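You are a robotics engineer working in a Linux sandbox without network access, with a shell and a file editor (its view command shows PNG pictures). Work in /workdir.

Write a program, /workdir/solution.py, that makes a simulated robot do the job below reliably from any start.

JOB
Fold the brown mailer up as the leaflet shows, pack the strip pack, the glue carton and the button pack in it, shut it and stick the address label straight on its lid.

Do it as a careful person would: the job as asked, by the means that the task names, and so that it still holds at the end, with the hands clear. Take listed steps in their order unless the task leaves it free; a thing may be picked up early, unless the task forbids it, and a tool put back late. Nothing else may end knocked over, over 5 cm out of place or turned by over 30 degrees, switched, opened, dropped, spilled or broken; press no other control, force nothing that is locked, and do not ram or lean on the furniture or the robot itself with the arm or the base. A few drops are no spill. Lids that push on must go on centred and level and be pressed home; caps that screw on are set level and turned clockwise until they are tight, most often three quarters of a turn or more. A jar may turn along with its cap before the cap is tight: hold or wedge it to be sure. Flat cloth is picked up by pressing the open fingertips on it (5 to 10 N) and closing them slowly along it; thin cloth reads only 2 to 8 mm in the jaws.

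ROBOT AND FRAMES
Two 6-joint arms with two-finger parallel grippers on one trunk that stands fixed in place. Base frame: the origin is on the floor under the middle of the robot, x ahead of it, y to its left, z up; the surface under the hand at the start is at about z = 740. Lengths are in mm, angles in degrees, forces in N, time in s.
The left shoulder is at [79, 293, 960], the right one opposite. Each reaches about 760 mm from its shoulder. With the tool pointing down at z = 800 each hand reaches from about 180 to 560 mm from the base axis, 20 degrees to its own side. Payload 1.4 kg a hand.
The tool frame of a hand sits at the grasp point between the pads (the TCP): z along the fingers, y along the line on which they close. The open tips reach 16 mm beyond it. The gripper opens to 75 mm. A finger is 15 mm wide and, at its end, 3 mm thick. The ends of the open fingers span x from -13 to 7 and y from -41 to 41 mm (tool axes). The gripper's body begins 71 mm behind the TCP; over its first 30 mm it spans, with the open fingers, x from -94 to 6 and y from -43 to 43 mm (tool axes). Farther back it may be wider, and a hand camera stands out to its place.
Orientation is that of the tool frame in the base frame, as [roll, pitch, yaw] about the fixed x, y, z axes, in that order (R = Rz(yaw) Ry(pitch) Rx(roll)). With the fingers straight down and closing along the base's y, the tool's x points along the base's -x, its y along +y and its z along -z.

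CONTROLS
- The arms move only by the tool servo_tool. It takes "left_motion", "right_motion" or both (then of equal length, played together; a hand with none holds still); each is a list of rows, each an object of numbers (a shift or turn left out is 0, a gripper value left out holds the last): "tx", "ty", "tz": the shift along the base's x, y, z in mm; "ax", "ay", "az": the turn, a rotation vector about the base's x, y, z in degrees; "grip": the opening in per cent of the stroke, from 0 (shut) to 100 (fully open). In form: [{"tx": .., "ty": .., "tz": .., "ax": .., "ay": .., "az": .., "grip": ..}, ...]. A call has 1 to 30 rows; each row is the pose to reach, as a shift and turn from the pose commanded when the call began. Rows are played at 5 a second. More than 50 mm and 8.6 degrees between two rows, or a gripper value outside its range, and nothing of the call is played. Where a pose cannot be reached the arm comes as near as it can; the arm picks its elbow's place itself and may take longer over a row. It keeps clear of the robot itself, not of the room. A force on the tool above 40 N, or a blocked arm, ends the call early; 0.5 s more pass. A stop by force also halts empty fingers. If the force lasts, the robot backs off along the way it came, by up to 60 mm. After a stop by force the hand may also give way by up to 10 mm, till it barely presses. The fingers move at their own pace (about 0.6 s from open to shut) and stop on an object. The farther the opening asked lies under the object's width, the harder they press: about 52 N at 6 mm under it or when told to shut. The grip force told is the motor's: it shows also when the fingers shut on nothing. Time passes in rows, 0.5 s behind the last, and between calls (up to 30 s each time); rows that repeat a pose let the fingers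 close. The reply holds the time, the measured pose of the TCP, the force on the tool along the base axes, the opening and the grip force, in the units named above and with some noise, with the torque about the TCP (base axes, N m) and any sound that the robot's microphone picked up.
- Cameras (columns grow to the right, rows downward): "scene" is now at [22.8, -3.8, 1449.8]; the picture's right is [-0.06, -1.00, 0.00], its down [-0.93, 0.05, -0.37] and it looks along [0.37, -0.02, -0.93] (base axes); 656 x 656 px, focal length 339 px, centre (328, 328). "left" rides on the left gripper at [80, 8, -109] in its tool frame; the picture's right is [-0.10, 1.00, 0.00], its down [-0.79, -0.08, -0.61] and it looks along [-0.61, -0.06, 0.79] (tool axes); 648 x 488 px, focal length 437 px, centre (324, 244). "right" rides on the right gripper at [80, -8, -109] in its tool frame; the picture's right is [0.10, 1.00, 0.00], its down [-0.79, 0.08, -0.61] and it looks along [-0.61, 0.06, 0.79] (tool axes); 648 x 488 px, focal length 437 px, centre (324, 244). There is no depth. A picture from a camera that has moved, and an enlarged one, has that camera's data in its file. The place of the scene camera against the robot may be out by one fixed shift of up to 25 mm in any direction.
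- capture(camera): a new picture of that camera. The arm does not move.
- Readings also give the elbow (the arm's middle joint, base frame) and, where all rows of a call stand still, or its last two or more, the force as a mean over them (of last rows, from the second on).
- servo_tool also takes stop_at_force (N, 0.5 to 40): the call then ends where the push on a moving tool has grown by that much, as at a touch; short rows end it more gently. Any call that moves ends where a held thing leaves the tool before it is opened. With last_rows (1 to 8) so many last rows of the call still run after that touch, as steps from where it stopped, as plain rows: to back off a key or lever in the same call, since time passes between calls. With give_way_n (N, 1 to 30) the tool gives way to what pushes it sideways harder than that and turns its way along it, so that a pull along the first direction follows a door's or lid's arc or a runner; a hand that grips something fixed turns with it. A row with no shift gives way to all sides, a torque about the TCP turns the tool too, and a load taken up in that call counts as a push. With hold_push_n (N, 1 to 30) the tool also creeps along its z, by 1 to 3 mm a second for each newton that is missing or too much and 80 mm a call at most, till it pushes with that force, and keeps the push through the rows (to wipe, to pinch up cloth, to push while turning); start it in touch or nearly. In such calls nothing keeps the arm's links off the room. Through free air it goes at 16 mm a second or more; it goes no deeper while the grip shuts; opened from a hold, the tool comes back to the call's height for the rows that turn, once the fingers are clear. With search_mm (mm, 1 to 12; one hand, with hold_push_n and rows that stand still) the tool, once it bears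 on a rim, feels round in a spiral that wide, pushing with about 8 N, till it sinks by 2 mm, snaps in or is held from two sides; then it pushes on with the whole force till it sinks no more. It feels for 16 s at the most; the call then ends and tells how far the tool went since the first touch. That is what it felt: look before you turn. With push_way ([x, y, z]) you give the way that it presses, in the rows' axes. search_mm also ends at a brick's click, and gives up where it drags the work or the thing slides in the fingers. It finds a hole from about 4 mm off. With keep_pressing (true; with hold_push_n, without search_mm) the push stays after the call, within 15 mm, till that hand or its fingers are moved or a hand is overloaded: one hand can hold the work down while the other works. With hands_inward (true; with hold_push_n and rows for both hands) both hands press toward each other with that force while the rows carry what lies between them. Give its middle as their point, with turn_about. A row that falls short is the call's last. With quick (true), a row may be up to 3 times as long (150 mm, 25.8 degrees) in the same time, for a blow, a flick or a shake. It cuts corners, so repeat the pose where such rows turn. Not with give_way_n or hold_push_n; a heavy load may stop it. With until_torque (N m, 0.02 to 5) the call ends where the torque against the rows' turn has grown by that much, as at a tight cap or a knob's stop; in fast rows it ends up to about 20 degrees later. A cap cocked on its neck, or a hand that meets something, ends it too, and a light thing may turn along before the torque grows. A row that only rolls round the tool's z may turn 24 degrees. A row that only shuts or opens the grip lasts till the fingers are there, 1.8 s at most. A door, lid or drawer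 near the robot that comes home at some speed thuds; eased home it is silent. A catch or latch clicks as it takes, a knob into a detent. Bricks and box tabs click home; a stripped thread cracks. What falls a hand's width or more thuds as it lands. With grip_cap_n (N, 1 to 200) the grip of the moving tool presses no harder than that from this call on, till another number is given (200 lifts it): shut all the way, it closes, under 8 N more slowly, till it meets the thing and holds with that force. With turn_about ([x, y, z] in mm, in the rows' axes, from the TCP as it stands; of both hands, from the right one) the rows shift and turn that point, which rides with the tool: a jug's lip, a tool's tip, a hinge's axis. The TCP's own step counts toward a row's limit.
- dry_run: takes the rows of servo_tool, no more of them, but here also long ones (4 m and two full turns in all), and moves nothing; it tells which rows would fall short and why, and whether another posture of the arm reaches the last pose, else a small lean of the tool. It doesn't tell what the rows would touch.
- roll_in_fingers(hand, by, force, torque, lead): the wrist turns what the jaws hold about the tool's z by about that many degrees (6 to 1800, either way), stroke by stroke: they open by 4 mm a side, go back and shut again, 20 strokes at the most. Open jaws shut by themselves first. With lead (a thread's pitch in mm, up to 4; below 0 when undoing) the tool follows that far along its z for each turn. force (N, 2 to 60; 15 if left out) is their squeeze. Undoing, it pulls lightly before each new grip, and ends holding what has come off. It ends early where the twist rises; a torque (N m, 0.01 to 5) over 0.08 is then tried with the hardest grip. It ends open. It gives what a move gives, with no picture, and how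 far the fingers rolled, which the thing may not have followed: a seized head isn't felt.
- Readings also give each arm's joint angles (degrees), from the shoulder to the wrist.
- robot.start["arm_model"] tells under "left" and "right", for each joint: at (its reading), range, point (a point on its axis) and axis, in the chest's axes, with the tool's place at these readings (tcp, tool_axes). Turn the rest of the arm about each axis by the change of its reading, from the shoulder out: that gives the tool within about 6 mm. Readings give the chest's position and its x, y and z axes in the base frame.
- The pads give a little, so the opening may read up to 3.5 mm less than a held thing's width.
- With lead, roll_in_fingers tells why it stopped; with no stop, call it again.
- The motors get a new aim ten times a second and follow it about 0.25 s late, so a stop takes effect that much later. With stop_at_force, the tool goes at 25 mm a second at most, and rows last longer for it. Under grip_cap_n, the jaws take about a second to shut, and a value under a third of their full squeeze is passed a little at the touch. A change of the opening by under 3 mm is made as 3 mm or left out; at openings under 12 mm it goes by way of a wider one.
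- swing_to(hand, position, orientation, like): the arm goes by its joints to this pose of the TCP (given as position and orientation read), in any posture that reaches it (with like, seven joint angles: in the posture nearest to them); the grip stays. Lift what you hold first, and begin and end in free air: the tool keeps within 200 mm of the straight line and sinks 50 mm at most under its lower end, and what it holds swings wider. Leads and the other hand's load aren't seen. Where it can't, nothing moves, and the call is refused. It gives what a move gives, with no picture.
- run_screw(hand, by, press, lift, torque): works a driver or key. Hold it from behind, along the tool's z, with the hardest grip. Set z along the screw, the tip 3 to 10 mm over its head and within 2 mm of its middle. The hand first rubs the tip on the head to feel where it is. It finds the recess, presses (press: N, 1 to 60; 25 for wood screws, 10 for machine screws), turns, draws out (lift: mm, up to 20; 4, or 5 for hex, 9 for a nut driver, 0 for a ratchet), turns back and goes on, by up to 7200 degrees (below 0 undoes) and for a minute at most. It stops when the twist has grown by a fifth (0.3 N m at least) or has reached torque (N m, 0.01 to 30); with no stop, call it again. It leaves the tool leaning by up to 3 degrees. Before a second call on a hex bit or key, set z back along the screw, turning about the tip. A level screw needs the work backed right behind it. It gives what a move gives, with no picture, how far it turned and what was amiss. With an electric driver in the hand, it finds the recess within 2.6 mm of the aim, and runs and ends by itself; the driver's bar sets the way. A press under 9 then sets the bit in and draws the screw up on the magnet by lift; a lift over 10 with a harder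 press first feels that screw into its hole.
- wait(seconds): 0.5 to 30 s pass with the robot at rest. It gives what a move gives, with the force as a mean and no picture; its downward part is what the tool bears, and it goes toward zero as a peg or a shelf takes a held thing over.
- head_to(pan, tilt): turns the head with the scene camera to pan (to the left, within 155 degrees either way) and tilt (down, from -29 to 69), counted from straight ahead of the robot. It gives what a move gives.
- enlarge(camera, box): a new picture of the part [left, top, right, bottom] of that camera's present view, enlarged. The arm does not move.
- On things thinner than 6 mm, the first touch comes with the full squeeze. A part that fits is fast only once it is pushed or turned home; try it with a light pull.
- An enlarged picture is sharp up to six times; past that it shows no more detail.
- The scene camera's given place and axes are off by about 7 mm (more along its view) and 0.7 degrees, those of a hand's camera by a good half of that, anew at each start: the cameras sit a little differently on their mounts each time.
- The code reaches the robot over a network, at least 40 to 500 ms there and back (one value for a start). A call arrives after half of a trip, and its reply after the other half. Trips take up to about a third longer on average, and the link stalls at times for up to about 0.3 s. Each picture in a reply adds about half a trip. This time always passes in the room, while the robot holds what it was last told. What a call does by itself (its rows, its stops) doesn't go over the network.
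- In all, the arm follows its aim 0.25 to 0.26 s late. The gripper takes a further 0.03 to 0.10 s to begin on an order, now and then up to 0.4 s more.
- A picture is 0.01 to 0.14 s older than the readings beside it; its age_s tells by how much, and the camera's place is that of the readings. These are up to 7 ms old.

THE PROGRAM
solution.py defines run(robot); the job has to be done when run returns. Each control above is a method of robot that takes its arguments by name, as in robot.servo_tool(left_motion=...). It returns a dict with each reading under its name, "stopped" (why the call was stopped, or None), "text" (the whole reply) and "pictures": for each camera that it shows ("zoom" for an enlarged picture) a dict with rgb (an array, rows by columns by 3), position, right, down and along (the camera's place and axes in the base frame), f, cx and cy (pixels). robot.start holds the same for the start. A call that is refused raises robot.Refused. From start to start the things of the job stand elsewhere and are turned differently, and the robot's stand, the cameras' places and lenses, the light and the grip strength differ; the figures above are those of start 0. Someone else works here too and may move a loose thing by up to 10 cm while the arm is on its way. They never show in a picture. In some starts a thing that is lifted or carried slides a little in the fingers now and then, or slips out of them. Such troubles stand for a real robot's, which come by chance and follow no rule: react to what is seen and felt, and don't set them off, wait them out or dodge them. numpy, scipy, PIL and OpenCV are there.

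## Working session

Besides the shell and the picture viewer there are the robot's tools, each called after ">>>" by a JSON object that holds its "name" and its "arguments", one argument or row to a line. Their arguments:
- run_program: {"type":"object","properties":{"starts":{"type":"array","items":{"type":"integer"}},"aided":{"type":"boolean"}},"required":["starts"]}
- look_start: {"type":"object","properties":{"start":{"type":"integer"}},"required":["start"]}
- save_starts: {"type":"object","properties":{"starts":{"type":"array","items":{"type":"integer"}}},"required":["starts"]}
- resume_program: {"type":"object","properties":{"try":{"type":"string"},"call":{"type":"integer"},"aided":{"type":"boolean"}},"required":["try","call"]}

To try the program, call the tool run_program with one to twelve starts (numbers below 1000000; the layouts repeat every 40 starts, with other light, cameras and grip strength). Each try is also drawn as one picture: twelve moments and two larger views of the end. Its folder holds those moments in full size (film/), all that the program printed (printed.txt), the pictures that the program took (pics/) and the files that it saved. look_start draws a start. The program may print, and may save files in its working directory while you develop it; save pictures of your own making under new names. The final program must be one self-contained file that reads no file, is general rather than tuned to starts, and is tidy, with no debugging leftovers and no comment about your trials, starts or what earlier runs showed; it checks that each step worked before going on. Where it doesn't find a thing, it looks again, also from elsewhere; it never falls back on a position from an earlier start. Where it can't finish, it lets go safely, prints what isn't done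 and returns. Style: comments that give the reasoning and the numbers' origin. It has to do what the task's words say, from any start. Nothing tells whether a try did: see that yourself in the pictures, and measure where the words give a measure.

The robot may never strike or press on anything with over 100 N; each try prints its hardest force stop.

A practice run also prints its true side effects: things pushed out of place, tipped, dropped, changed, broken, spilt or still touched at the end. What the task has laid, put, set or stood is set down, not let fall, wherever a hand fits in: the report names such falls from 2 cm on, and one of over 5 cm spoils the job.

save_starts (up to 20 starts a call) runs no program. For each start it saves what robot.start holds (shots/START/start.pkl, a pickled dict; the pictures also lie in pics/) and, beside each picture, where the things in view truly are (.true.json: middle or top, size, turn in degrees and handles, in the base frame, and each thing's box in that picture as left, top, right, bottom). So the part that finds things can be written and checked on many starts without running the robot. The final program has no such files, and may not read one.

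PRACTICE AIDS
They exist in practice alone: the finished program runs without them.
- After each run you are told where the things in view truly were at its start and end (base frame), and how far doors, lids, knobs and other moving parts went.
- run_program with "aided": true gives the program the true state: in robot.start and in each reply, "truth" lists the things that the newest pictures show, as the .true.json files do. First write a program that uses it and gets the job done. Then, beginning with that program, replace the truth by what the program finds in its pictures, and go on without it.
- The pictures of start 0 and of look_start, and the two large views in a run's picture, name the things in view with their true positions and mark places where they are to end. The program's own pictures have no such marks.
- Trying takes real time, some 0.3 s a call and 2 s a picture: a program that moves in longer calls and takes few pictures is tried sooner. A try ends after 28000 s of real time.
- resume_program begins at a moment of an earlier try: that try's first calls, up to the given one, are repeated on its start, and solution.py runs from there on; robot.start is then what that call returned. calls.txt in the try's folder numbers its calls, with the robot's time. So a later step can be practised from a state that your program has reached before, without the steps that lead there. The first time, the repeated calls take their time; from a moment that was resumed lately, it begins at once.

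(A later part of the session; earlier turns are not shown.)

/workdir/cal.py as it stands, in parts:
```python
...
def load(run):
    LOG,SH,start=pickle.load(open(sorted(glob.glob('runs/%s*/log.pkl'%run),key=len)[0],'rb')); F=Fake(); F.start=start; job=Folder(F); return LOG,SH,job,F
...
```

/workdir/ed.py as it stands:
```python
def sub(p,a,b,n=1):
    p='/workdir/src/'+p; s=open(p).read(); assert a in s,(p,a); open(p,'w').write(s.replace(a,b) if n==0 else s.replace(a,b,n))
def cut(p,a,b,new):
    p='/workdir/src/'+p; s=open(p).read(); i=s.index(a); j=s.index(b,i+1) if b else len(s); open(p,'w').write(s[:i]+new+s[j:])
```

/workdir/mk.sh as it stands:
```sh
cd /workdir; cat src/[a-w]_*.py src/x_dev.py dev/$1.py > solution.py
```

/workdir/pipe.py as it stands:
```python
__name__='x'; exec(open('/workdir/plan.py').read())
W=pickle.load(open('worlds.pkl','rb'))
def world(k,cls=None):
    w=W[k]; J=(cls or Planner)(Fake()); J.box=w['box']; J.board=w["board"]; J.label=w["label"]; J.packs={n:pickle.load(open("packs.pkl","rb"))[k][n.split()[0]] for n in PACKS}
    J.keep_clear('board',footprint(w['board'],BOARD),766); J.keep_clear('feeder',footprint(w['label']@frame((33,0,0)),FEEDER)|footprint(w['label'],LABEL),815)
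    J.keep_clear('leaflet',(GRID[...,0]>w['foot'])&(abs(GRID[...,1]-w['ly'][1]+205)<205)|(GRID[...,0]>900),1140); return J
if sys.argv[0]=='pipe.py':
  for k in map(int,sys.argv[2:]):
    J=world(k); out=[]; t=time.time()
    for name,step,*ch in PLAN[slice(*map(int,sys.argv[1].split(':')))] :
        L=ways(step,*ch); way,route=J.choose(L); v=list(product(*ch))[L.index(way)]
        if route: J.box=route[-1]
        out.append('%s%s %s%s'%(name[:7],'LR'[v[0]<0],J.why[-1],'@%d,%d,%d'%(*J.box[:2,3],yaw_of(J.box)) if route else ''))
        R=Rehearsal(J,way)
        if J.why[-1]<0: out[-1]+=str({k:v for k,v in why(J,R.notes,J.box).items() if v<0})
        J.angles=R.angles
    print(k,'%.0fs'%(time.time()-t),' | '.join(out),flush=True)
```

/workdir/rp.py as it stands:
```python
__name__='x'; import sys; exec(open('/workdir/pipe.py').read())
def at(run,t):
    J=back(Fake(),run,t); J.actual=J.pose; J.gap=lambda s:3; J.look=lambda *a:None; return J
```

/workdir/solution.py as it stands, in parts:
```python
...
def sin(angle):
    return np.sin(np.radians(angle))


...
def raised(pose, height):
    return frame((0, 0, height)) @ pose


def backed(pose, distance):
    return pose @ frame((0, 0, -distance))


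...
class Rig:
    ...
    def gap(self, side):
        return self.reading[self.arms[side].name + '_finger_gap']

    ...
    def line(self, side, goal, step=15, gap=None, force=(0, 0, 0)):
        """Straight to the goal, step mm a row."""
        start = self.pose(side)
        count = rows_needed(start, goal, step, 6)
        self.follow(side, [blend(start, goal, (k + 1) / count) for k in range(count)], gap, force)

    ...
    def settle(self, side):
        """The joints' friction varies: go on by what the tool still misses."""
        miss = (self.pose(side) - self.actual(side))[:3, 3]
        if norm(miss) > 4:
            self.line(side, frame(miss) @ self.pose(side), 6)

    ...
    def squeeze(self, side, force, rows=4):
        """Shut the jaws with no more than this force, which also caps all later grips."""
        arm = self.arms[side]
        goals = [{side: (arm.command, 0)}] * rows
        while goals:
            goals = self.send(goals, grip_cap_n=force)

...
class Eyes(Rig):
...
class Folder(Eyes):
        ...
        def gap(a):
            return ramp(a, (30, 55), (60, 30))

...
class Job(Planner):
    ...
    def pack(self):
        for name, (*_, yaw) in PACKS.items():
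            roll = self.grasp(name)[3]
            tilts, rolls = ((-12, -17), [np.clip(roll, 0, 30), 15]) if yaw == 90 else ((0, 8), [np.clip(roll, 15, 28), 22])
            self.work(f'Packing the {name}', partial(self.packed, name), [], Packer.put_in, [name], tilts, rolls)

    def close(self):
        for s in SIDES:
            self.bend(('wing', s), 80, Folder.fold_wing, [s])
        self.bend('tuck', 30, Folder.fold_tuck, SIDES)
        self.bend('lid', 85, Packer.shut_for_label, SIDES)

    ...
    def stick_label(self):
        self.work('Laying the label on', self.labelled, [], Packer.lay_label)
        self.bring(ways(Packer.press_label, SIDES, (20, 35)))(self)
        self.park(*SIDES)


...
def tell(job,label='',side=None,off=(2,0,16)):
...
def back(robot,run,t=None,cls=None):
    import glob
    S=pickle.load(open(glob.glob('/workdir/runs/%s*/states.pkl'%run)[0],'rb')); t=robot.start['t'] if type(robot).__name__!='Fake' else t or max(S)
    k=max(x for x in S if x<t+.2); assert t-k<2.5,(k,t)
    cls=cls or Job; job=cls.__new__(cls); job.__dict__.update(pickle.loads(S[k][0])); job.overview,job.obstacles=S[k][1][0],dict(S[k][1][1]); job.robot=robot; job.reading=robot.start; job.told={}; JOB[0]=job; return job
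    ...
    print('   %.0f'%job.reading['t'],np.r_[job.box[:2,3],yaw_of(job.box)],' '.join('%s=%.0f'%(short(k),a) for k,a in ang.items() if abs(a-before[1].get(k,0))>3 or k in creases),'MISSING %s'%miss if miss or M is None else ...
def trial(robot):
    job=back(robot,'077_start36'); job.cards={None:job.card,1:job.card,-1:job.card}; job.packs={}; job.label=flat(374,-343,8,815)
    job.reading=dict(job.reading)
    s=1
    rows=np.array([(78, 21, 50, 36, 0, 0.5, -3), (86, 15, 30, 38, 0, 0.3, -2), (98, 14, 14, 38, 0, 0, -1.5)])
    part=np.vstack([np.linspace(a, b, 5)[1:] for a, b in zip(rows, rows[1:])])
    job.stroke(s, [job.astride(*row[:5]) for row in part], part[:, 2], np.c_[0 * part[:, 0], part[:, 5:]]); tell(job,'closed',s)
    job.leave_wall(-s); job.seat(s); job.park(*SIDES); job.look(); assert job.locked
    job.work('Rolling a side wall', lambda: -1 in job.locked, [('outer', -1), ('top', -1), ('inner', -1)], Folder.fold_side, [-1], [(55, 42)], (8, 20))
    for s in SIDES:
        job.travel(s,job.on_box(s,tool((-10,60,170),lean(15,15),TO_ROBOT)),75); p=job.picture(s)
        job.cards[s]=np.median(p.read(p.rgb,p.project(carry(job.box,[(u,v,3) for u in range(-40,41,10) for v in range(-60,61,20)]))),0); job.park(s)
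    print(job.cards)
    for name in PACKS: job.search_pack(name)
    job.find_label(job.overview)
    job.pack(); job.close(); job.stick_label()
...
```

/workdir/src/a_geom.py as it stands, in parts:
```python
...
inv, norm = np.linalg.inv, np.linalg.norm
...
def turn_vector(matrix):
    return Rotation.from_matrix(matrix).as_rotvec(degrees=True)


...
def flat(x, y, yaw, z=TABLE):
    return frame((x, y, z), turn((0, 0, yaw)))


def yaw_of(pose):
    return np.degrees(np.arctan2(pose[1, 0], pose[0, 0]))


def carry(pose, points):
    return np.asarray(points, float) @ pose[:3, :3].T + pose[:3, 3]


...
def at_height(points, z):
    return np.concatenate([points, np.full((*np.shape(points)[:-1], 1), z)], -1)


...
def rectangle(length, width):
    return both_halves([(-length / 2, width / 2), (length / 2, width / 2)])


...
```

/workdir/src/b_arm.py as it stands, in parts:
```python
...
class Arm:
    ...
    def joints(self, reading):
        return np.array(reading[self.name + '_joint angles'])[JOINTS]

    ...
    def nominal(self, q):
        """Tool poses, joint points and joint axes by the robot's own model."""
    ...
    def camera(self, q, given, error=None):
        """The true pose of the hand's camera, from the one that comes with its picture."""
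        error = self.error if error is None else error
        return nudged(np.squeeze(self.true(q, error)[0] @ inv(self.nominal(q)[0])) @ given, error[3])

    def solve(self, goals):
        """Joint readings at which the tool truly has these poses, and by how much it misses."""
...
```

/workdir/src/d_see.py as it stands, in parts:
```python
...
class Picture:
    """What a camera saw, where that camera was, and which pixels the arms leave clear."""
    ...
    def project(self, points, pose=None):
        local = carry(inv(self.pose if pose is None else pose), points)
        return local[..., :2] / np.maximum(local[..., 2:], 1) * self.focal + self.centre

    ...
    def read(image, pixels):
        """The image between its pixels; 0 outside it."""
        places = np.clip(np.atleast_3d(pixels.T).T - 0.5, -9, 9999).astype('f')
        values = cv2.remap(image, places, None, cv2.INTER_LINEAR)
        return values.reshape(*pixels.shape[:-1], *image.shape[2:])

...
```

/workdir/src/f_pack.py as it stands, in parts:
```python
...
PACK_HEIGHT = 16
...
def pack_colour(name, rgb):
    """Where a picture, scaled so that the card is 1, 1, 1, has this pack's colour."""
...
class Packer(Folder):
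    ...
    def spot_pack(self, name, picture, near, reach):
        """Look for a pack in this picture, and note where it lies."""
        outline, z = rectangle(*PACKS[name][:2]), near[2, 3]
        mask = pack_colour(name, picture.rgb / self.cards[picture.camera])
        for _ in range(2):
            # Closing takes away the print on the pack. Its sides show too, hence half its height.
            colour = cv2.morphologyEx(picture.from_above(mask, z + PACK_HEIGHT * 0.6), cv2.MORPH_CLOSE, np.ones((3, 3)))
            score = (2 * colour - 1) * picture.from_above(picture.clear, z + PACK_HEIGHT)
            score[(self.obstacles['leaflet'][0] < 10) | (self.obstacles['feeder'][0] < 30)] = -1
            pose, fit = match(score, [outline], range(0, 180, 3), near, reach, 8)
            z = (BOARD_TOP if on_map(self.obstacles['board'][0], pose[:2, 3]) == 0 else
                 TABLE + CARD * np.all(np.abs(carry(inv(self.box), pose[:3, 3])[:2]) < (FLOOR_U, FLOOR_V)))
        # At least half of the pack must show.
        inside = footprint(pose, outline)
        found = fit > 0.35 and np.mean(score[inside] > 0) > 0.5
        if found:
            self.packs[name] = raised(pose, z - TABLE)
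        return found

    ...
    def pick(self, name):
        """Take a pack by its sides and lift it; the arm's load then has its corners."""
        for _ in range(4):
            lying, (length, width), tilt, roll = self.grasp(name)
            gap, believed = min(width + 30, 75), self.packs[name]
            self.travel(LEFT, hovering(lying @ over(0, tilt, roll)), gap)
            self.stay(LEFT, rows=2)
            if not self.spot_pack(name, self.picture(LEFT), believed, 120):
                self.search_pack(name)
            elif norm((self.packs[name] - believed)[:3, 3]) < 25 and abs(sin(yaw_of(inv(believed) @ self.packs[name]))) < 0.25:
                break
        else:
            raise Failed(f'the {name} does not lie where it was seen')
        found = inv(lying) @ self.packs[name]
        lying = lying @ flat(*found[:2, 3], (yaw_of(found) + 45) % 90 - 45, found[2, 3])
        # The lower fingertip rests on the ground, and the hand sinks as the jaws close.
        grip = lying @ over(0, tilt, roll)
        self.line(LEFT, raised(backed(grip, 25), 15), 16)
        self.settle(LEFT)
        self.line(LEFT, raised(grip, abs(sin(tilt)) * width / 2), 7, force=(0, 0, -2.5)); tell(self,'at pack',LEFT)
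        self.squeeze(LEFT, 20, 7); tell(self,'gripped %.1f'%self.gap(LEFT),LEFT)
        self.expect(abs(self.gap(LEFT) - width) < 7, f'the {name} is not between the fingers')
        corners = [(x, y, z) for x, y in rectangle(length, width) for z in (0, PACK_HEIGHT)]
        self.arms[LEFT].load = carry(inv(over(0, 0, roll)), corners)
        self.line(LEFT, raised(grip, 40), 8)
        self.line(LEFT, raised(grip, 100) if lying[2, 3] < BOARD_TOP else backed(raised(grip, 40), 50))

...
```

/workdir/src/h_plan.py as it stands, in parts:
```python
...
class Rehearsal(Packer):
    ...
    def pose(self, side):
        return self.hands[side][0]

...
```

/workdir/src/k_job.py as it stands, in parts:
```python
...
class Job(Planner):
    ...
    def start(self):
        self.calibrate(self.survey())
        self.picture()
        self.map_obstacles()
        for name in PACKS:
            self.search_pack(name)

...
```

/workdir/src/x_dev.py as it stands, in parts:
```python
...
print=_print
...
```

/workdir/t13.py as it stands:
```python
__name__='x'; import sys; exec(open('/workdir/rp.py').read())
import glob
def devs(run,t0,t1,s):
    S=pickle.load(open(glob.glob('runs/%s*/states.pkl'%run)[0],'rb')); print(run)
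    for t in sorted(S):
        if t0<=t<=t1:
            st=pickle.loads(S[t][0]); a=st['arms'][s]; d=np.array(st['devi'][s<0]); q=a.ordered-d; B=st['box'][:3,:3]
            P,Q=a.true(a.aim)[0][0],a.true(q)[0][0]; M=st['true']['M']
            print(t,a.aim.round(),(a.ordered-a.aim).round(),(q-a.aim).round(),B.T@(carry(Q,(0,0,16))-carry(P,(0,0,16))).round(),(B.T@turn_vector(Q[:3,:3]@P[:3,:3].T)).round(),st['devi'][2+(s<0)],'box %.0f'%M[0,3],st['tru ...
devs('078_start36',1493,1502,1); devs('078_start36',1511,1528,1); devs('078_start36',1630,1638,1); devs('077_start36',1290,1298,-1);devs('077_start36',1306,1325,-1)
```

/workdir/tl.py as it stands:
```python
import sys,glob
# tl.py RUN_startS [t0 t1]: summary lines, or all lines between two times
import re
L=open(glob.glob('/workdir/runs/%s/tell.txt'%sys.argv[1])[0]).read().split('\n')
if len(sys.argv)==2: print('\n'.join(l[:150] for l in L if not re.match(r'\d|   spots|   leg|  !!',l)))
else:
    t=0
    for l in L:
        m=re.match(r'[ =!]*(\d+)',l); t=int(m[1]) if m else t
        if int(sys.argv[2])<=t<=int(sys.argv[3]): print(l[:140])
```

```bash
cd /workdir && python3 tl.py 079_start36 0 9999 | cut -c1-125
```

```text
1378 closed [-6.4 -4.4  5.1] F12 box[446.  -25.6  18.9   0. ] Lout=90 Linn=100 Lbe=91 Lfe=92 Ltop=72 Rfe=74 front=91 Rbe=77 b
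1386 gap 8.9 25N [-4.5 -4.4  6.5] box[448.8 -28.8  18.6   1. ] Linn=110 Lbe=90 Lfe=90 Ltop=70 front=84
  !! 1388.8 heard: click, click
1389 pressed [-10.6   0.1  -1.7] Linn=95 Ltop=84
1392 open [ 1.3 -1.1  6.2] box[448.2 -27.   18.1   0. ] Linn=92 Ltop=88 front=87
1394 out [-0.6  1.2 -6. ]
   1405 [448.6 -33.4  17.5] Linn=92 Lbe=90 Ltop=88 
1438 gripped 2.2 [-1.1  2.  -1.1] box[450.  -26.5  17.8   0. ]
   shift (1, (45, 15)) 92
   1452 [442.6   4.6  20.6]  
   leg [438.6  11.6  21.5] [442.6   4.6  20.6]
1463 gripped 2.2 [-3.1  0.4 -1.8] box[441.4  11.   20.9   0. ] front=89
   shift (1, (45, 15)) 71
   1476 [390.3  86.    1.6]  
   leg [388.6  86.6   1.5] [390.3  86.    1.6]
1487 gripped 2.2 [-0.8  0.4 -2. ] box[390.7  91.7   2.    0. ]
   shift (1, (30, 0)) 69
   1500 [380.5 100.1  -2.6]  
   leg [378.6 101.6  -2.5] [380.5 100.1  -2.6]
== 1499.8 Rolling a side wall (-1, (55, 42), 8) (-4, 10)
1510 gripped 2.2 [-0.6  0.6 -1.5] box[381.7 105.4  -2.2   0. ]
1521 ears [ 0.6 -1.   1.9] F14 Rfe=121 Rbe=119
1524 off [ 1.7 -1.6  1.3] F14 Rfe=89 Rbe=85 Rwin=-5
1528 tipped [-2.7  0.3 -4.6] box[385.4 103.8  -2.3   9. ]
1529 settled [-5.7  0.8 -5.3]
1536 beside [-3.5 -1.7 -1. ] Rout=-3 back=88
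1538 under [-5.1 -1.2 -2. ]
1541 down [-7.8  4.2 -2.8] F24 box[372.9 107.9  -2.1   0. ] Rinn=3 Rtop=3 Rout=5
1543 load 0.0 [1.  3.6 5.8] F26 Rinn=9 Rtop=10 Rout=18
1545 load 0.1 [ 2.  -1.8  0.9] F24 Rout=34
1546 load 1.0 [  1.7 -10.4  -0.7] F24 Rinn=14 front=91 Rtop=14 Rout=41
1547 load 2.0 [  2.3 -11.4   1.3] F24 Rinn=11 Rtop=23 Rout=53
1549 load 2.0 [3.5 0.6 4.6] F24 Rinn=6 Rtop=17 Rout=81
1551 load 3.1 [4.  6.7 4.5] F25 Rout=90
1553 load 3.3 [3.7 3.1 5.5] F25 Rinn=10 Rtop=23
1554 load 5.1 [4.1 0.2 6.8] F25 Rinn=12 Rtop=31
1555 load 5.0 [3.5 2.7 0.7] F24 Rtop=60
1558 eased [ -0.2  -7.9 -11.7] F25 Rinn=0 Rtop=32 Rout=38
1560 off [ 1.8 -0.6  0.8] F25
   1560 [374.5 101.5  -2.6] Rout=38 Rtop=32 Rinn=0 
1567 beside [-1.5 -3.7 -1.3] F23 box[373.1 106.9  -2.1   0. ]
1569 v122 z102 [1.1 8.5 5. ] F25 Rtop=38 Rout=75
1571 v70 z97 [ 0.1 -0.9 -3.5] F24 Rtop=63 Rinn=6 Rout=90 Rbe=90
1574 v62 z56 [-2.5 -3.3 -0.2] F25 Rtop=100 Rinn=23
1576 v78 z21 [-9.2 -1.9 -6. ] F25 Rinn=64
1579 v98 z14 [-7.6  3.6  3.6] F24 Rinn=102 Rtop=71
1587 gap 8.9 30N [-1.3  1.8  6.1] box[380.6 108.   -1.8   2. ] Rtop=76
  !! 1589.9 heard: click, click
1590 pressed [-11.9  -4.6  -5.6] box[378.9 104.1  -2.2   5. ] Rinn=90 Rtop=90
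1593 open [-1.2  0.2  3.5] box[375.6 104.3   0.3   0. ]
1595 out [-1.7 -1.8 -4.4]
   1607 [377.5  98.6   0. ] Rout=90 Rtop=90 Rinn=89 Rbe=90 
{None: array([198.6, 167.6, 134.9], dtype=float32), 1: array([134. , 116.9,  92. ], dtype=float32), -1: array([153.8, 125.6, 
== 1647.9 Packing the strip pack ('strip pack', -17, 15) (26,)
1674 at pack [-9.6  7.5  8. ]
1678 gripped 37.3 [-4.7  6.4  5.6]
  !! 1683.3 stopped in row 1 (left hand): the held thing left the tool; the comman
1695 above 0.0 [-0.7  3.3 -1.3]
Packing the strip pack: the pack has slipped out of the fingers
    1695.3  [[1, 1, 1, -1, 1, 1], [0, 0, 0, 0, 1, -1], [1, 1, 5], [3, -2, 3]] []
   1714 [377.   98.4  -0.3]  
FAILED Failed('Packing the strip pack did not work') [1976, 1834, 1806, 410]
```

```bash
cd /workdir && ls runs/079_start36/pics runs/079_start36/film | tr '\n' ' '; cat >> t13.py <<'E'
E
sed -i '$d' t13.py; cat > t14.py <<'E'
exec(open('t13.py').read().split("devs('078")[0])
devs('079_start36',1660,1690,1)
S=pickle.load(open('runs/079_start36/states.pkl','rb'))
for t in (1647.9,1690):
    st=pickle.loads(S[max(k for k in S if k<=t)][0]); print({n:np.r_[p[:3,3],yaw_of(p)] for n,p in st['packs'].items()},np.r_[st['label'][:3,3],yaw_of(st['label'])],st['offset'][:3,3])
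E
python3 t14.py | tr -s ' ' | sed 's/\. / /g; s/\.\]/]/g'; grep -n -E " 16[6-8][0-9]\.[0-9]" runs/079_start36/calls.txt | tr '\n' ';'
```

```text
runs/079_start36/film: 00_1373s.png 01_1446s.png 02_1446s.png 03_1523s.png 04_1607s.png 05_1607s.png 06_1635s.png 07_1635s.png 08_1641s.png 09_1648s.png 10_1648s.png 11_1715s.png  runs/079_start36/pics: 585_zoom.json 585_zoom.png 597_zoom.json 597_zoom.png 608_zoom.json 608_zoom.png 619_zoom.json 619_zoom.png 650_zoom.json 650_zoom.png 670_zoom.json 670_zoom.png 672_left.json 672_left.png 675_right.json 675_right.png 679_scene.json 679_scene.png 682_scene.json 682_scene.png 685_scene.json 685_scene.png 686_zoom.json 686_zoom.png 689_left.json 689_left.png 706_zoom.json 706_zoom.png 707_zoom.json 707_zoom.png 079_start36
1664.6 [ -13 58 51 62 67 -104] [ 0 1 -1 -1 -1 -1] [ 0 0 0 -0 -0 1] [-1 -4 -3] [-0 1 1] [-15, -5, 0] box 376 90.8 0
1665.8 [ -13 58 51 62 67 -104] [ 0 1 -1 -1 -1 -1] [ 0 0 0 -0 -0 0] [-0 -4 -3] [-0 0 -0] [-16, -5, -1] box 376 90.8 0
1672.2 [ -7 60 57 51 68 -97] [ 0 1 1 -1 1 1] [ 0 -1 -0 -0 0 -0] [ 3 -3 7] [ 0 -1 -0] [0, 1, 4] box 376 90.8 0
1674.0 [ -6 65 56 47 69 -96] [ 0 2 -0 -0 1 1] [-1 -1 -0 4 1 1] [-12 10 4] [1 3 2] [-18, 0, 8] box 376 90.8 0
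1678.3 [ -6 65 56 47 69 -96] [ 0 2 -0 -0 1 1] [-1 -1 -1 3 1 1] [-3 11 11] [1 1 2] [-12, 0, 8] box 376 90.8 0
1680.1 [ -6 62 53 53 69 -96] [ 0 -1 -1 1 1 1] [ 0 2 -1 0 1 1] [ -2 0 -12] [1 1 1] [-1, -1, -5] box 376 90.8 0
1681.7 [ -8 56 53 59 68 -98] [-0 -1 -1 1 -1 -1] [-0 2 -1 0 -0 0] [ 0 3 -11] [-0 1 0] [0, -1, -4] box 376 90.8 0
{'strip pack': array([624., 336., 749., 90]), 'glue carton': array([548., 356., 749., 87]), 'button pack': array([472., 336., 749., 90])} [ 372 -348 815 10] [ 0.5 -2.4 0 ]
{'strip pack': array([620., 324., 749., 90]), 'glue carton': array([548., 356., 749., 87]), 'button pack': array([472., 336., 749., 90])} [ 372 -348 815 10] [ 0.5 -2.4 0 ]
623:623 1664.6 s servo_tool;624:624 1665.8 s servo_tool;625:625 1666.0 s capture;626:626 1672.2 s servo_tool;627:627 1674.0 s servo_tool;628:628 1678.3 s servo_tool;629:629 1680.1 s servo_tool;630:630 1681.7 s servo_tool;631:631 1683.3 s servo_tool;
```

```bash
cd /workdir && cat > t15.py <<'E'
__name__='x'; import sys; exec(open('/workdir/rp.py').read())
import json
from PIL import Image
def shot(f):
    d=json.load(open(f+'.json')); d['rgb']=np.array(Image.open(f+'.png').convert('RGB')); return d
J=at('079_start36',1665.8); d=shot('runs/079_start36/pics/689_left'); p=Picture(d,1); a=J.arms[1]
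q=a.solve([J.pose(1)])[0][0]; print({k:v for k,v in d.items() if k!='rgb'})
# joints from the camera's given pose
mount=inv(a.nominal(a.joints(J.robot.start))[0][0])@Picture(J.robot.start['pictures']['left']).given
f=least_squares(lambda q:np.r_[((a.nominal(q)[0][0]@mount)-p.given)[:3,3],3*turn_vector((a.nominal(q)[0][0]@mount)[:3,:3]@p.given[:3,:3].T)],q); p.pose=a.camera(f.x,p.given); print(f.x-q)
im=d['rgb'].copy()
for P,c in ((flat(617,342-6,90,749),(0,255,0)),(flat(620,324,90,749),(255,0,0))):
  for z in (0,16): cv2.polylines(im,[p.project(carry(P,at_height(rectangle(125,36),z))).astype('i4')],True,c,1)
m=pack_colour('strip pack',p.rgb/J.cards[1])
cv2.imwrite('v/m.png',np.hstack([im,np.dstack([255*m]*3).astype('u1')])[...,::-1])
E
python3 t15.py
```

```text
{'position': [587.2, 508.4, 909.3], 'right': [0.9569, -0.0957, 0.2744], 'down': [-0.283, -0.5207, 0.8055], 'along': [0.0658, -0.8484, -0.5253], 'f': 436.6, 'cx': 324.0, 'cy': 244.0, 'age_s': 0.029}
[ 0.4  0.4 -0.7  0.5 -0.1  0. ]
```

View /workdir/v/m.png

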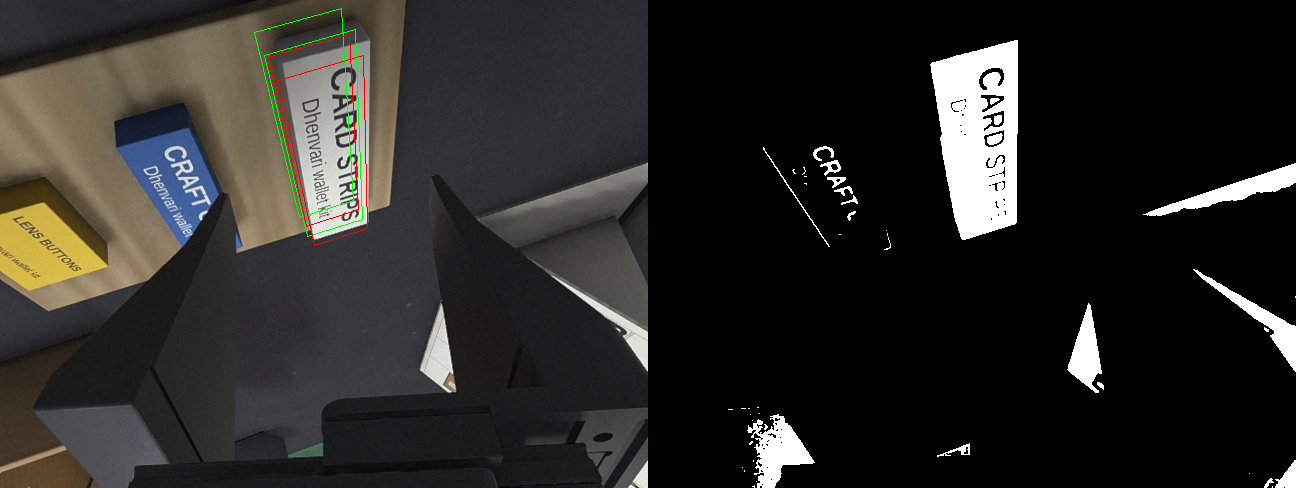

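```bash
cd /workdir && python3 - <<'E'
exec(open('/workdir/ed.py').read())
sub('f_pack.py',"""        self.line(LEFT, raised(backed(grip, 25), 15), 16)
        self.settle(LEFT)
        self.line(LEFT, raised(grip, abs(sin(tilt)) * width / 2), 7, force=(0, 0, -2.5))""","""        self.line(LEFT, raised(grip, 40), 16)
        self.line(LEFT, raised(grip, abs(sin(tilt)) * width / 2), 8, force=(0, 0, -2.5))""")
sub('f_pack.py',"self.squeeze(LEFT, 20, 7)","self.squeeze(LEFT, 40, 7)")
sub('f_pack.py',"self.line(LEFT, raised(grip, 40), 8)\n","self.line(LEFT, raised(grip, 40), 8); tell(self,'lifted %.1f %.0fN'%(self.gap(LEFT),self.reading['left_grasp_force']),LEFT)\n")
sub('f_pack.py',"else backed(raised(grip, 40), 50))","else backed(raised(grip, 40), 50)); tell(self,'lifted %.1f %.0fN'%(self.gap(LEFT),self.reading['left_grasp_force']),LEFT)")
sub('f_pack.py',"Its sides show too, hence half its height.","Some of its sides show too.")
sub('f_pack.py',"z + PACK_HEIGHT * 0.6","z + PACK_HEIGHT * 0.85")
open('/workdir/dev/g4.py','w').write('''def trial(robot):
    job=back(robot,'079_start36')
    job.pack(); job.close(); job.stick_label()
Eyes.look=aided_look
TRIES=2
''')
E
sh mk.sh g4; grep -n -E " 164[0-9]\.[0-9]" runs/079_start36/calls.txt | tr '\n' ';'; python3 -c "
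import pickle;exec(open('solution.py').read());print(sorted(k for k in pickle.load(open('runs/079_start36/states.pkl','rb')) if 1620<k<1666))"
```

```text
616:616 1640.1 s servo_tool;617:617 1641.2 s servo_tool;618:618 1641.5 s capture;619:619 1646.8 s servo_tool;620:620 1647.9 s servo_tool;621:621 1648.1 s capture;[1621.8, 1628.5, 1631.2, 1634.3, 1640.1, 1641.2, 1646.8, 1647.9, 1664.6, 1665.8]
```

>>> {"name": "resume_program", "arguments": {
  "try": "079_start36",
  "call": 621,
  "aided": true
}}

```text
start 36: the program ran to its end; ended at 2426 s after 328 calls; force stops 0; side effects: none; picture: runs/080_start36/film.png
truly, at the start (base frame, mm): brown mailer middle [365.0, -1.0, 741.0], turned -83.0 degrees; strip pack middle [617.0, 342.0, 757.0], turned -90.0 degrees; brown mailer inside top [369.0, 0.0, 743.0], turned -83.0 degrees; glue carton middle [542.0, 343.0, 757.0], turned -90.0 degrees; button pack middle [467.0, 343.0, 757.0], turned -90.0 degrees; address label middle [374.0, -343.0, 815.0], turned -82.0 degrees; brown mailer right front ear middle [280.0, -147.0, 741.0], turned to -0.0 degrees (shut 90.0, open 0.0); brown mailer right outer wall middle [382.0, -145.0, 741.0], turned to 0.0 degrees (shut 90.0, open 0.0); brown mailer front wall middle [263.0, -13.0, 741.0], turned to 0.0 degrees (shut 90.0, open 0.0); brown mailer right wall top middle [387.0, -184.0, 741.0], turned to 0.0 degrees (shut 90.0, open 0.0); brown mailer right inner wall middle [391.0, -223.0, 741.0], turned to 0.0 degrees (shut 90.0, open 0.0); brown mailer right back ear middle [482.0, -123.0, 741.0], turned to 0.0 degrees (shut 90.0, open 0.0); brown mailer back wall middle [467.0, 11.0, 741.0], turned to -0.0 degrees (shut 90.0, open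 0.0); brown mailer left front ear middle [248.0, 121.0, 741.0], turned to -0.0 degrees (shut 90.0, open 0.0); label feeder middle [406.0, -338.0, 777.0], turned -82.0 degrees; brown mailer left outer wall middle [348.0, 143.0, 741.0], turned to 0.0 degrees (shut 90.0, open 0.0)
truly, at the end (base frame, mm): brown mailer middle [487.0, -105.0, 741.0], turned -77.0 degrees; strip pack middle [512.0, -80.0, 751.0], turned -85.0 degrees; brown mailer inside top [491.0, -104.0, 743.0], turned -77.0 degrees; glue carton middle [470.0, -73.0, 751.0], turned 95.0 degrees; button pack middle [474.0, -161.0, 751.0], turned 17.0 degrees; address label middle [374.0, -343.0, 815.0], turned -82.0 degrees; label feeder middle [406.0, -339.0, 777.0], turned -82.0 degrees; brown mailer right front ear middle [475.0, -216.0, 776.0], turned to 89.6 degrees (shut 90.0, open 0.0); brown mailer right lid wing middle [503.0, -197.0, 829.0], turned to 98.4 degrees (shut 90.0, open 0.0); brown mailer right wall top middle [510.0, -208.0, 815.0], turned to 87.9 degrees (shut 90.0, open 0.0); brown mailer tuck flap middle [415.0, -121.0, 879.0], turned to 50.2 degrees (shut 90.0, open 0.0); brown mailer right outer wall middle [510.0, -211.0, 778.0], turned to 89.6 degrees (shut 90.0, open 0.0); order picking board middle [545.0, 343.0, 744.0], turned -90.0 degrees; brown mailer front wall middle [423.0, -119.0, 778.0], turned to 90.9 degrees (shut 90.0, open 0.0); brown mailer lid middle [498.0, -103.0, 851.0], turned to 54.4 degrees (shut 90.0, open 0.0); brown mailer back wall middle [551.0, -91.0, 778.0], turned to 91.0 degrees (shut 90.0, open 0.0)
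truly, parts that move: brown mailer right front ear turns from 90 (shut) to 0 (open) degrees: -0 at the start, -0 to 121.1 on the way, 89.6 at the end; brown mailer right outer wall turns from 90 (shut) to 0 (open) degrees: 0 at the start, -4.1 to 90.3 on the way, 89.6 at the end; brown mailer front wall turns from 90 (shut) to 0 (open) degrees: 0 at the start, 0 to 91.1 on the way, 90.9 at the end; brown mailer right wall top turns from 90 (shut) to 0 (open) degrees: 0 at the start, 0 to 90.5 on the way, 87.9 at the end; brown mailer right inner wall turns from 90 (shut) to 0 (open) degrees: 0 at the start, -0.7 to 104 on the way, 91.6 at the end; brown mailer right back ear turns from 90 (shut) to 0 (open) degrees: 0 at the start, 0 to 119 on the way, 89.6 at the end; brown mailer back wall turns from 90 (shut) to 0 (open) degrees: -0 at the start, -0 to 91.1 on the way, 91 at the end; brown mailer left front ear turns from 90 (shut) to 0 (open) degrees: -0 at the start, -0 to 91.7 on the way, 89.6 at the end
Packing the button pack: the button pack is not between the fingers
Folding lid: the right arm cannot reach its work
FAILED Failed('Folding lid did not work') [1962, 1839, 1808, 1805, 410]
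cpu 91
```

```bash
cd /workdir && python3 tl.py 080_start36 0 9999 | cut -c1-125
```

```text
== 1648.1 Packing the strip pack ('strip pack', -17, 15) (26,)
1668 at pack [-11.2  -0.9   7.6] box[375.6 104.2   0.2   0. ] Lbe=90 Lout=90 Linn=92 Ltop=87 back=89 Lfe=90
1671 gripped 36.2 [-8.6 -0.6  5.3]
1673 lifted 36.5 36N [ -6.8  -0.5 -15.8]
1674 lifted 36.5 36N [ -2.4  -1.2 -14.5]
1687 above 36.2 [-4.6  3.6 -7.2] front=91 Rtop=90
1691 down 36.2 [-8.3  6.4  0.3] Rinn=89 Rbe=90
1695 off [ 1.2  3.7 -3.3]
   1703 [377.5  98.6   0. ]  
== 1702.6 Packing the glue carton ('glue carton', -17, 15) (34,)
1729 at pack [-3.2  1.5  5.4]
1732 gripped 29.4 [2.3 1.8 5.1]
1734 lifted 29.4 37N [ -4.9   1.5 -10.3]
1736 lifted 29.4 37N [ -2.2   2.8 -11.3]
1747 above 29.4 [-2.5  1.4 -2.3]
1751 down 29.4 [3.3 1.  7.1] box[373.6 104.7   0.7   0. ] front=89 Rfe=90
1755 off [ 0.9  4.4 -2.8] box[368.4 105.9   2.4   0. ]
   1762 [369.5 100.2   1.6]  
== 1761.7 Packing the button pack ('button pack', 0, 22) (30,)
1787 at pack [-5.7 -0.1 18.7]
1791 gripped 0.0 [ 9.7 -1.   3.5]
Packing the button pack: the button pack is not between the fingers
    1791.1  [[-1, 2, 1, 0, 2, 0], [0, -1, 1, -1, -1, 0], [0, -1, 8], [1, -1, 0]] []
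   1804 [369.5 100.2   1.6]  
== 1803.8 Packing the button pack ('button pack', 0, 22) (30,)
1841 at pack [-7.8 -1.2  5.6]
1844 gripped 41.3 [-14.3  -1.8   3.8]
1846 lifted 41.3 36N [-5.5 -0.1 -9.2]
1848 lifted 41.3 36N [-2.8 -1.9 -9.1]
1859 above 40.5 [-0.1  0.2  0.6] Rout=90 Rwin=-4
1863 down 40.5 [-5.7  5.9  5.4]
1867 off [ 1.9  2.7 -3.6]
   1874 [369.5 100.2   1.6]  
1894 gripped 2.2 [-1.6  0.8 -2.3]
   shift (1, (45, 15)) 65
   1908 [431.7   8.6   1.6]  
   leg [429.5  10.2   1.6] [431.7   8.6   1.6]
1917 gripped 8.6 [-3.8 -0.4 -3.1] box[431.   13.7   2.1   0. ]
   shift (1, (35, -15)) 75
   1928 [450.4 -20.6   5.3]  
   leg [449.5 -19.8   5.6] [450.4 -20.6   5.3]
== 1928.1 Folding ('wing', 1) (1,) (-101, 27)
1938 gripped 8.9 [-0.5 -0.5  1. ] box[449.7 -14.8   6.    0. ]
1945 behind [-3.3 -0.6 -9.5] F18
1947 load 1.4 [-1.5  1.8 -7.3] F19 Lwin=10
1949 load 2.5 [ 3.8  6.  -7.2] F21 box[448.3 -14.8   6.7   1. ] Lwin=23
1950 load 2.7 [-1.8  1.8 -7.3] F20 box[447.2 -14.4   7.2   1. ] Lwin=63
1952 load 2.7 [ 1.  -0.  -1.5] F19 Lwin=90 lid=2
1953 load 2.5 [-1.  -1.   0.9] F21 Lwin=114 lid=-2
1954 load 2.0 [5.6 2.5 3.4] F20 Lwin=137 lid=-3
1958 gap 6.8 [-6.9  0.6 -0.7] F19 Lwin=172 lid=-0
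1963 opened [ 4.7 -0.2 -5.1] F19 Lwin=102
1964 off [ -3.1  -0.4 -12.3] F21
   1977 [448.4 -21.7   6.3] Lwin=101 
1990 gripped 8.9 [ 0.  -1.9  1.2] box[447.9 -16.6   7.1   0. ]
   shift (-1, (35, -15)) 61
   2002 [459.9  34.3  -1.6]  
   leg [458.4  38.3  -1.7] [459.9  34.3  -1.6]
== 2002.2 Folding ('wing', -1) (-1,) (-127, 30)
2011 gripped 8.9 [-1.8 -0.9 -1.9] box[458.8  39.2  -1.    0. ] Linn=94 Lwin=89
2019 behind [-3.1 -0.7 -8.8] F24
2020 load 1.8 [ 1.2 -2.4 -7.5] F24 Rwin=14
2022 load 2.5 [-0.1 -6.2 -6.3] F23 box[456.2  37.9  -2.6   1. ] Rwin=37
2024 load 2.4 [-1.5  0.  -4.2] F22 Rwin=72
2025 load 2.1 [-2.   1.3 -3.3] F22 Rwin=95
2026 load 2.3 [-0.1 -0.6 -0.1] F23 Rwin=116 lid=-3
2028 load 2.1 [ 4.9 -3.6  0.6] F22 Rwin=140
2031 gap 7.3 [-5.4 -3.3 -0.2] F23 Rwin=172
2036 opened [ 2.2 -4.  -3.6] F24 box[457.4  38.1  -2.4   0. ] Rwin=101
2038 off [ 2.6 -1.8  1.2] F23
   2050 [457.8  31.4  -3.2] Lwin=89 Rwin=100 
== 2050.2 Folding tuck (-1,) (35,)
2061 pinched 2.2 [-0.9 -3.9 -9.7] box[468.7  37.7  -2.4   1. ] tuck=6 lid=4
2063 t49 [ 0.3 -8.8 -8.2] box[480.8  34.1  -2.6   0. ] tuck=32 lid=11 back=91
2065 t84 [ 4.4 -6.4 -4.8] box[492.7  35.   -1.9   0. ] tuck=63 lid=16
2068 eased [ 2.1 -5.2 -1.6] box[485.7  39.2  -2.    5. ] tuck=29 lid=5
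2071 off [ 3.2 -1.2  2.9] box[481.7  38.1  -2.5   0. ]
   2077 [482.9  31.7  -3.1] lid=4 tuck=29 
2090 gripped 8.9 [ 6.9 -2.9  5.7] box[506.7  32.   -4.4   0. ] Lwin=80 lid=12
   shift (1, (35, -15)) 30
   2104 [510.3 -68.7  -1.8]  
   leg [482.9 -73.3  -3.1] [510.3 -68.7  -1.8]
2114 gripped 8.9 [ 4.1 -3.6 10. ] box[528.  -67.8  -3.1   1. ] Lwin=82 lid=8
   shift (1, (35, -15)) 34
   2128 [496.6 -82.2   1.7] Lwin=83 
   leg [472.9 -88.3  -3.1] [496.6 -82.2   1.7]
== 2127.7 Folding tuck (1,) (0, 30)
2139 pinched 0.0 [  0.3   5.4 -19.5] box[496.7 -75.3   2.3   0. ] Lwin=83
2141 t49 [11.  10.6  8.9] tuck=39 lid=9
2143 t84 [ 5.3  5.9 20.8] box[501.  -81.1   2.7   0. ] tuck=77
2146 eased [ 6.1 -3.5 13.1] box[500.2 -88.6   3.2   0. ] tuck=39 lid=5
2149 off [ 1.9 -2.   1.9] box[497.  -85.4   5.9   0. ]
   2156 [496.8 -92.    5.3] tuck=38 
2169 gripped 8.9 [ 3.  -3.9  7.9] box[515.8 -89.8   3.7   1. ] Lwin=77 lid=11
   shift (1, (35, -15)) 29
   2183 [ 508.6 -101.3    5.9]  
   leg [ 486.8 -107.     5.3] [ 508.6 -101.3    5.9]
2194 gripped 8.9 [ 2.7 -6.1  8.5] box[ 527.3 -101.     4.4    1. ] lid=9
   shift (1, (35, -15)) 32
   2207 [ 513.5 -101.     8.1]  
   leg [ 486.8 -107.     5.3] [ 513.5 -101.     8.1]
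2218 gripped 8.9 [ 4.9 -4.  10.9] box[530.  -98.1   6.9   1. ] Lwin=76
   shift (1, (35, -15)) 37
   2231 [ 508.5 -103.     8.1]  
   leg [ 486.8 -107.     5.3] [ 508.5 -103.     8.1]
2242 gripped 8.9 [ 3.4 -4.5  6.1] box[531.  -99.9   6.9   1. ]
   shift (1, (35, -15)) 37
   2256 [ 511.5 -102.     8.1]  
   leg [ 486.8 -107.     5.3] [ 511.5 -102.     8.1]
2266 gripped 8.9 [ 4.4 -3.9  9.9] lid=7
   shift (1, (35, -15)) 37
   2280 [ 508.5 -102.     9.1]  
   leg [ 486.8 -107.     5.3] [ 508.5 -102.     9.1]
2292 gripped 8.9 [ 3.3 -5.1 10.2] box[525.  -99.4   7.4   0. ]
   shift (1, (35, -15)) 38
   2305 [ 510.1 -101.8    7.7]  
   leg [ 486.8 -107.     5.3] [ 510.1 -101.8    7.7]
2316 gripped 8.9 [ 3.  -4.8  8. ] box[529.  -99.7   6.4   0. ]
   shift (1, (35, -15)) 38
   2329 [ 509.4 -102.1    8.7]  
   leg [ 486.8 -107.     5.3] [ 509.4 -102.1    8.7]
2340 gripped 8.9 [ 4.2 -5.4  8.8]
   shift (1, (35, -15)) 39
   2353 [ 510.6 -101.8    7.5]  
   leg [ 486.8 -107.     5.3] [ 510.6 -101.8    7.5]
== 2352.7 Folding lid (-1,) (-4, 21)
Folding lid: the right arm cannot reach its work
    2352.7  [[0, 1, 1, -1, 1, 1], [0, -1, 1, 0, 1, 0], [-1, 1, 4], [0, 0, -1]] []
   2356 [ 510.6 -101.8    7.5] lid=3 
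2369 gripped 8.9 [ 4.8 -4.5 10.3]
   shift (1, (35, -15)) 37
   2383 [ 482.2 -108.6   10.8]  
   leg [ 460.6 -116.8    7.5] [ 482.2 -108.6   10.8]
== 2383.4 Folding lid (-1,) (-22, 23)
2396 lid 9 65 [-1.   0.2 -2.3] box[ 482.9 -101.9   11.2    0. ] tuck=55 lid=15 Rwin=98 Lwin=81 Rtop=88 Rinn=92
2398 lid 13 88 [-2.6 -2.6  1.2] tuck=73 lid=20
2400 lid 17 114 [-4.5 -2.8  8.7] tuck=99 lid=23
2403 lid 22 114 [-0.6 -1.5  0.9] box[ 484.  -101.7   11.7    0. ] tuck=114 Lwin=84
  !! 2404.6 stopped in row 4 (right hand): the held thing left the tool; the comma
2406 lid 42 114 [-10.9  -3.8  -8.6] box[ 487.  -101.6   12.7    0. ] tuck=102 lid=53 Lwin=88
2408 lid 65 114 [-14.9  -4.5 -16.4] box[ 489.9 -101.2   12.8    0. ] tuck=78 lid=79
2410 opened [ 2.3 -2.5 -4.1] box[490.9 -99.8  13.4   0. ] tuck=63 lid=72
2413 down [-0.1 -1.5  4. ] box[ 488.6 -102.    12.4    0. ] tuck=53 front=91 lid=87
2414 pressed [-0.8 -0.9  2.6] tuck=50
2416 pressed [-1.4 -0.1  1.3] tuck=46
2419 off [ 4.2 -0.5 -0. ] tuck=50 lid=64
   2425 [ 486.4 -112.1   12. ] Lwin=89 lid=65 tuck=50 
FAILED Failed('Folding lid did not work') [1962, 1839, 1808, 1805, 410]
```

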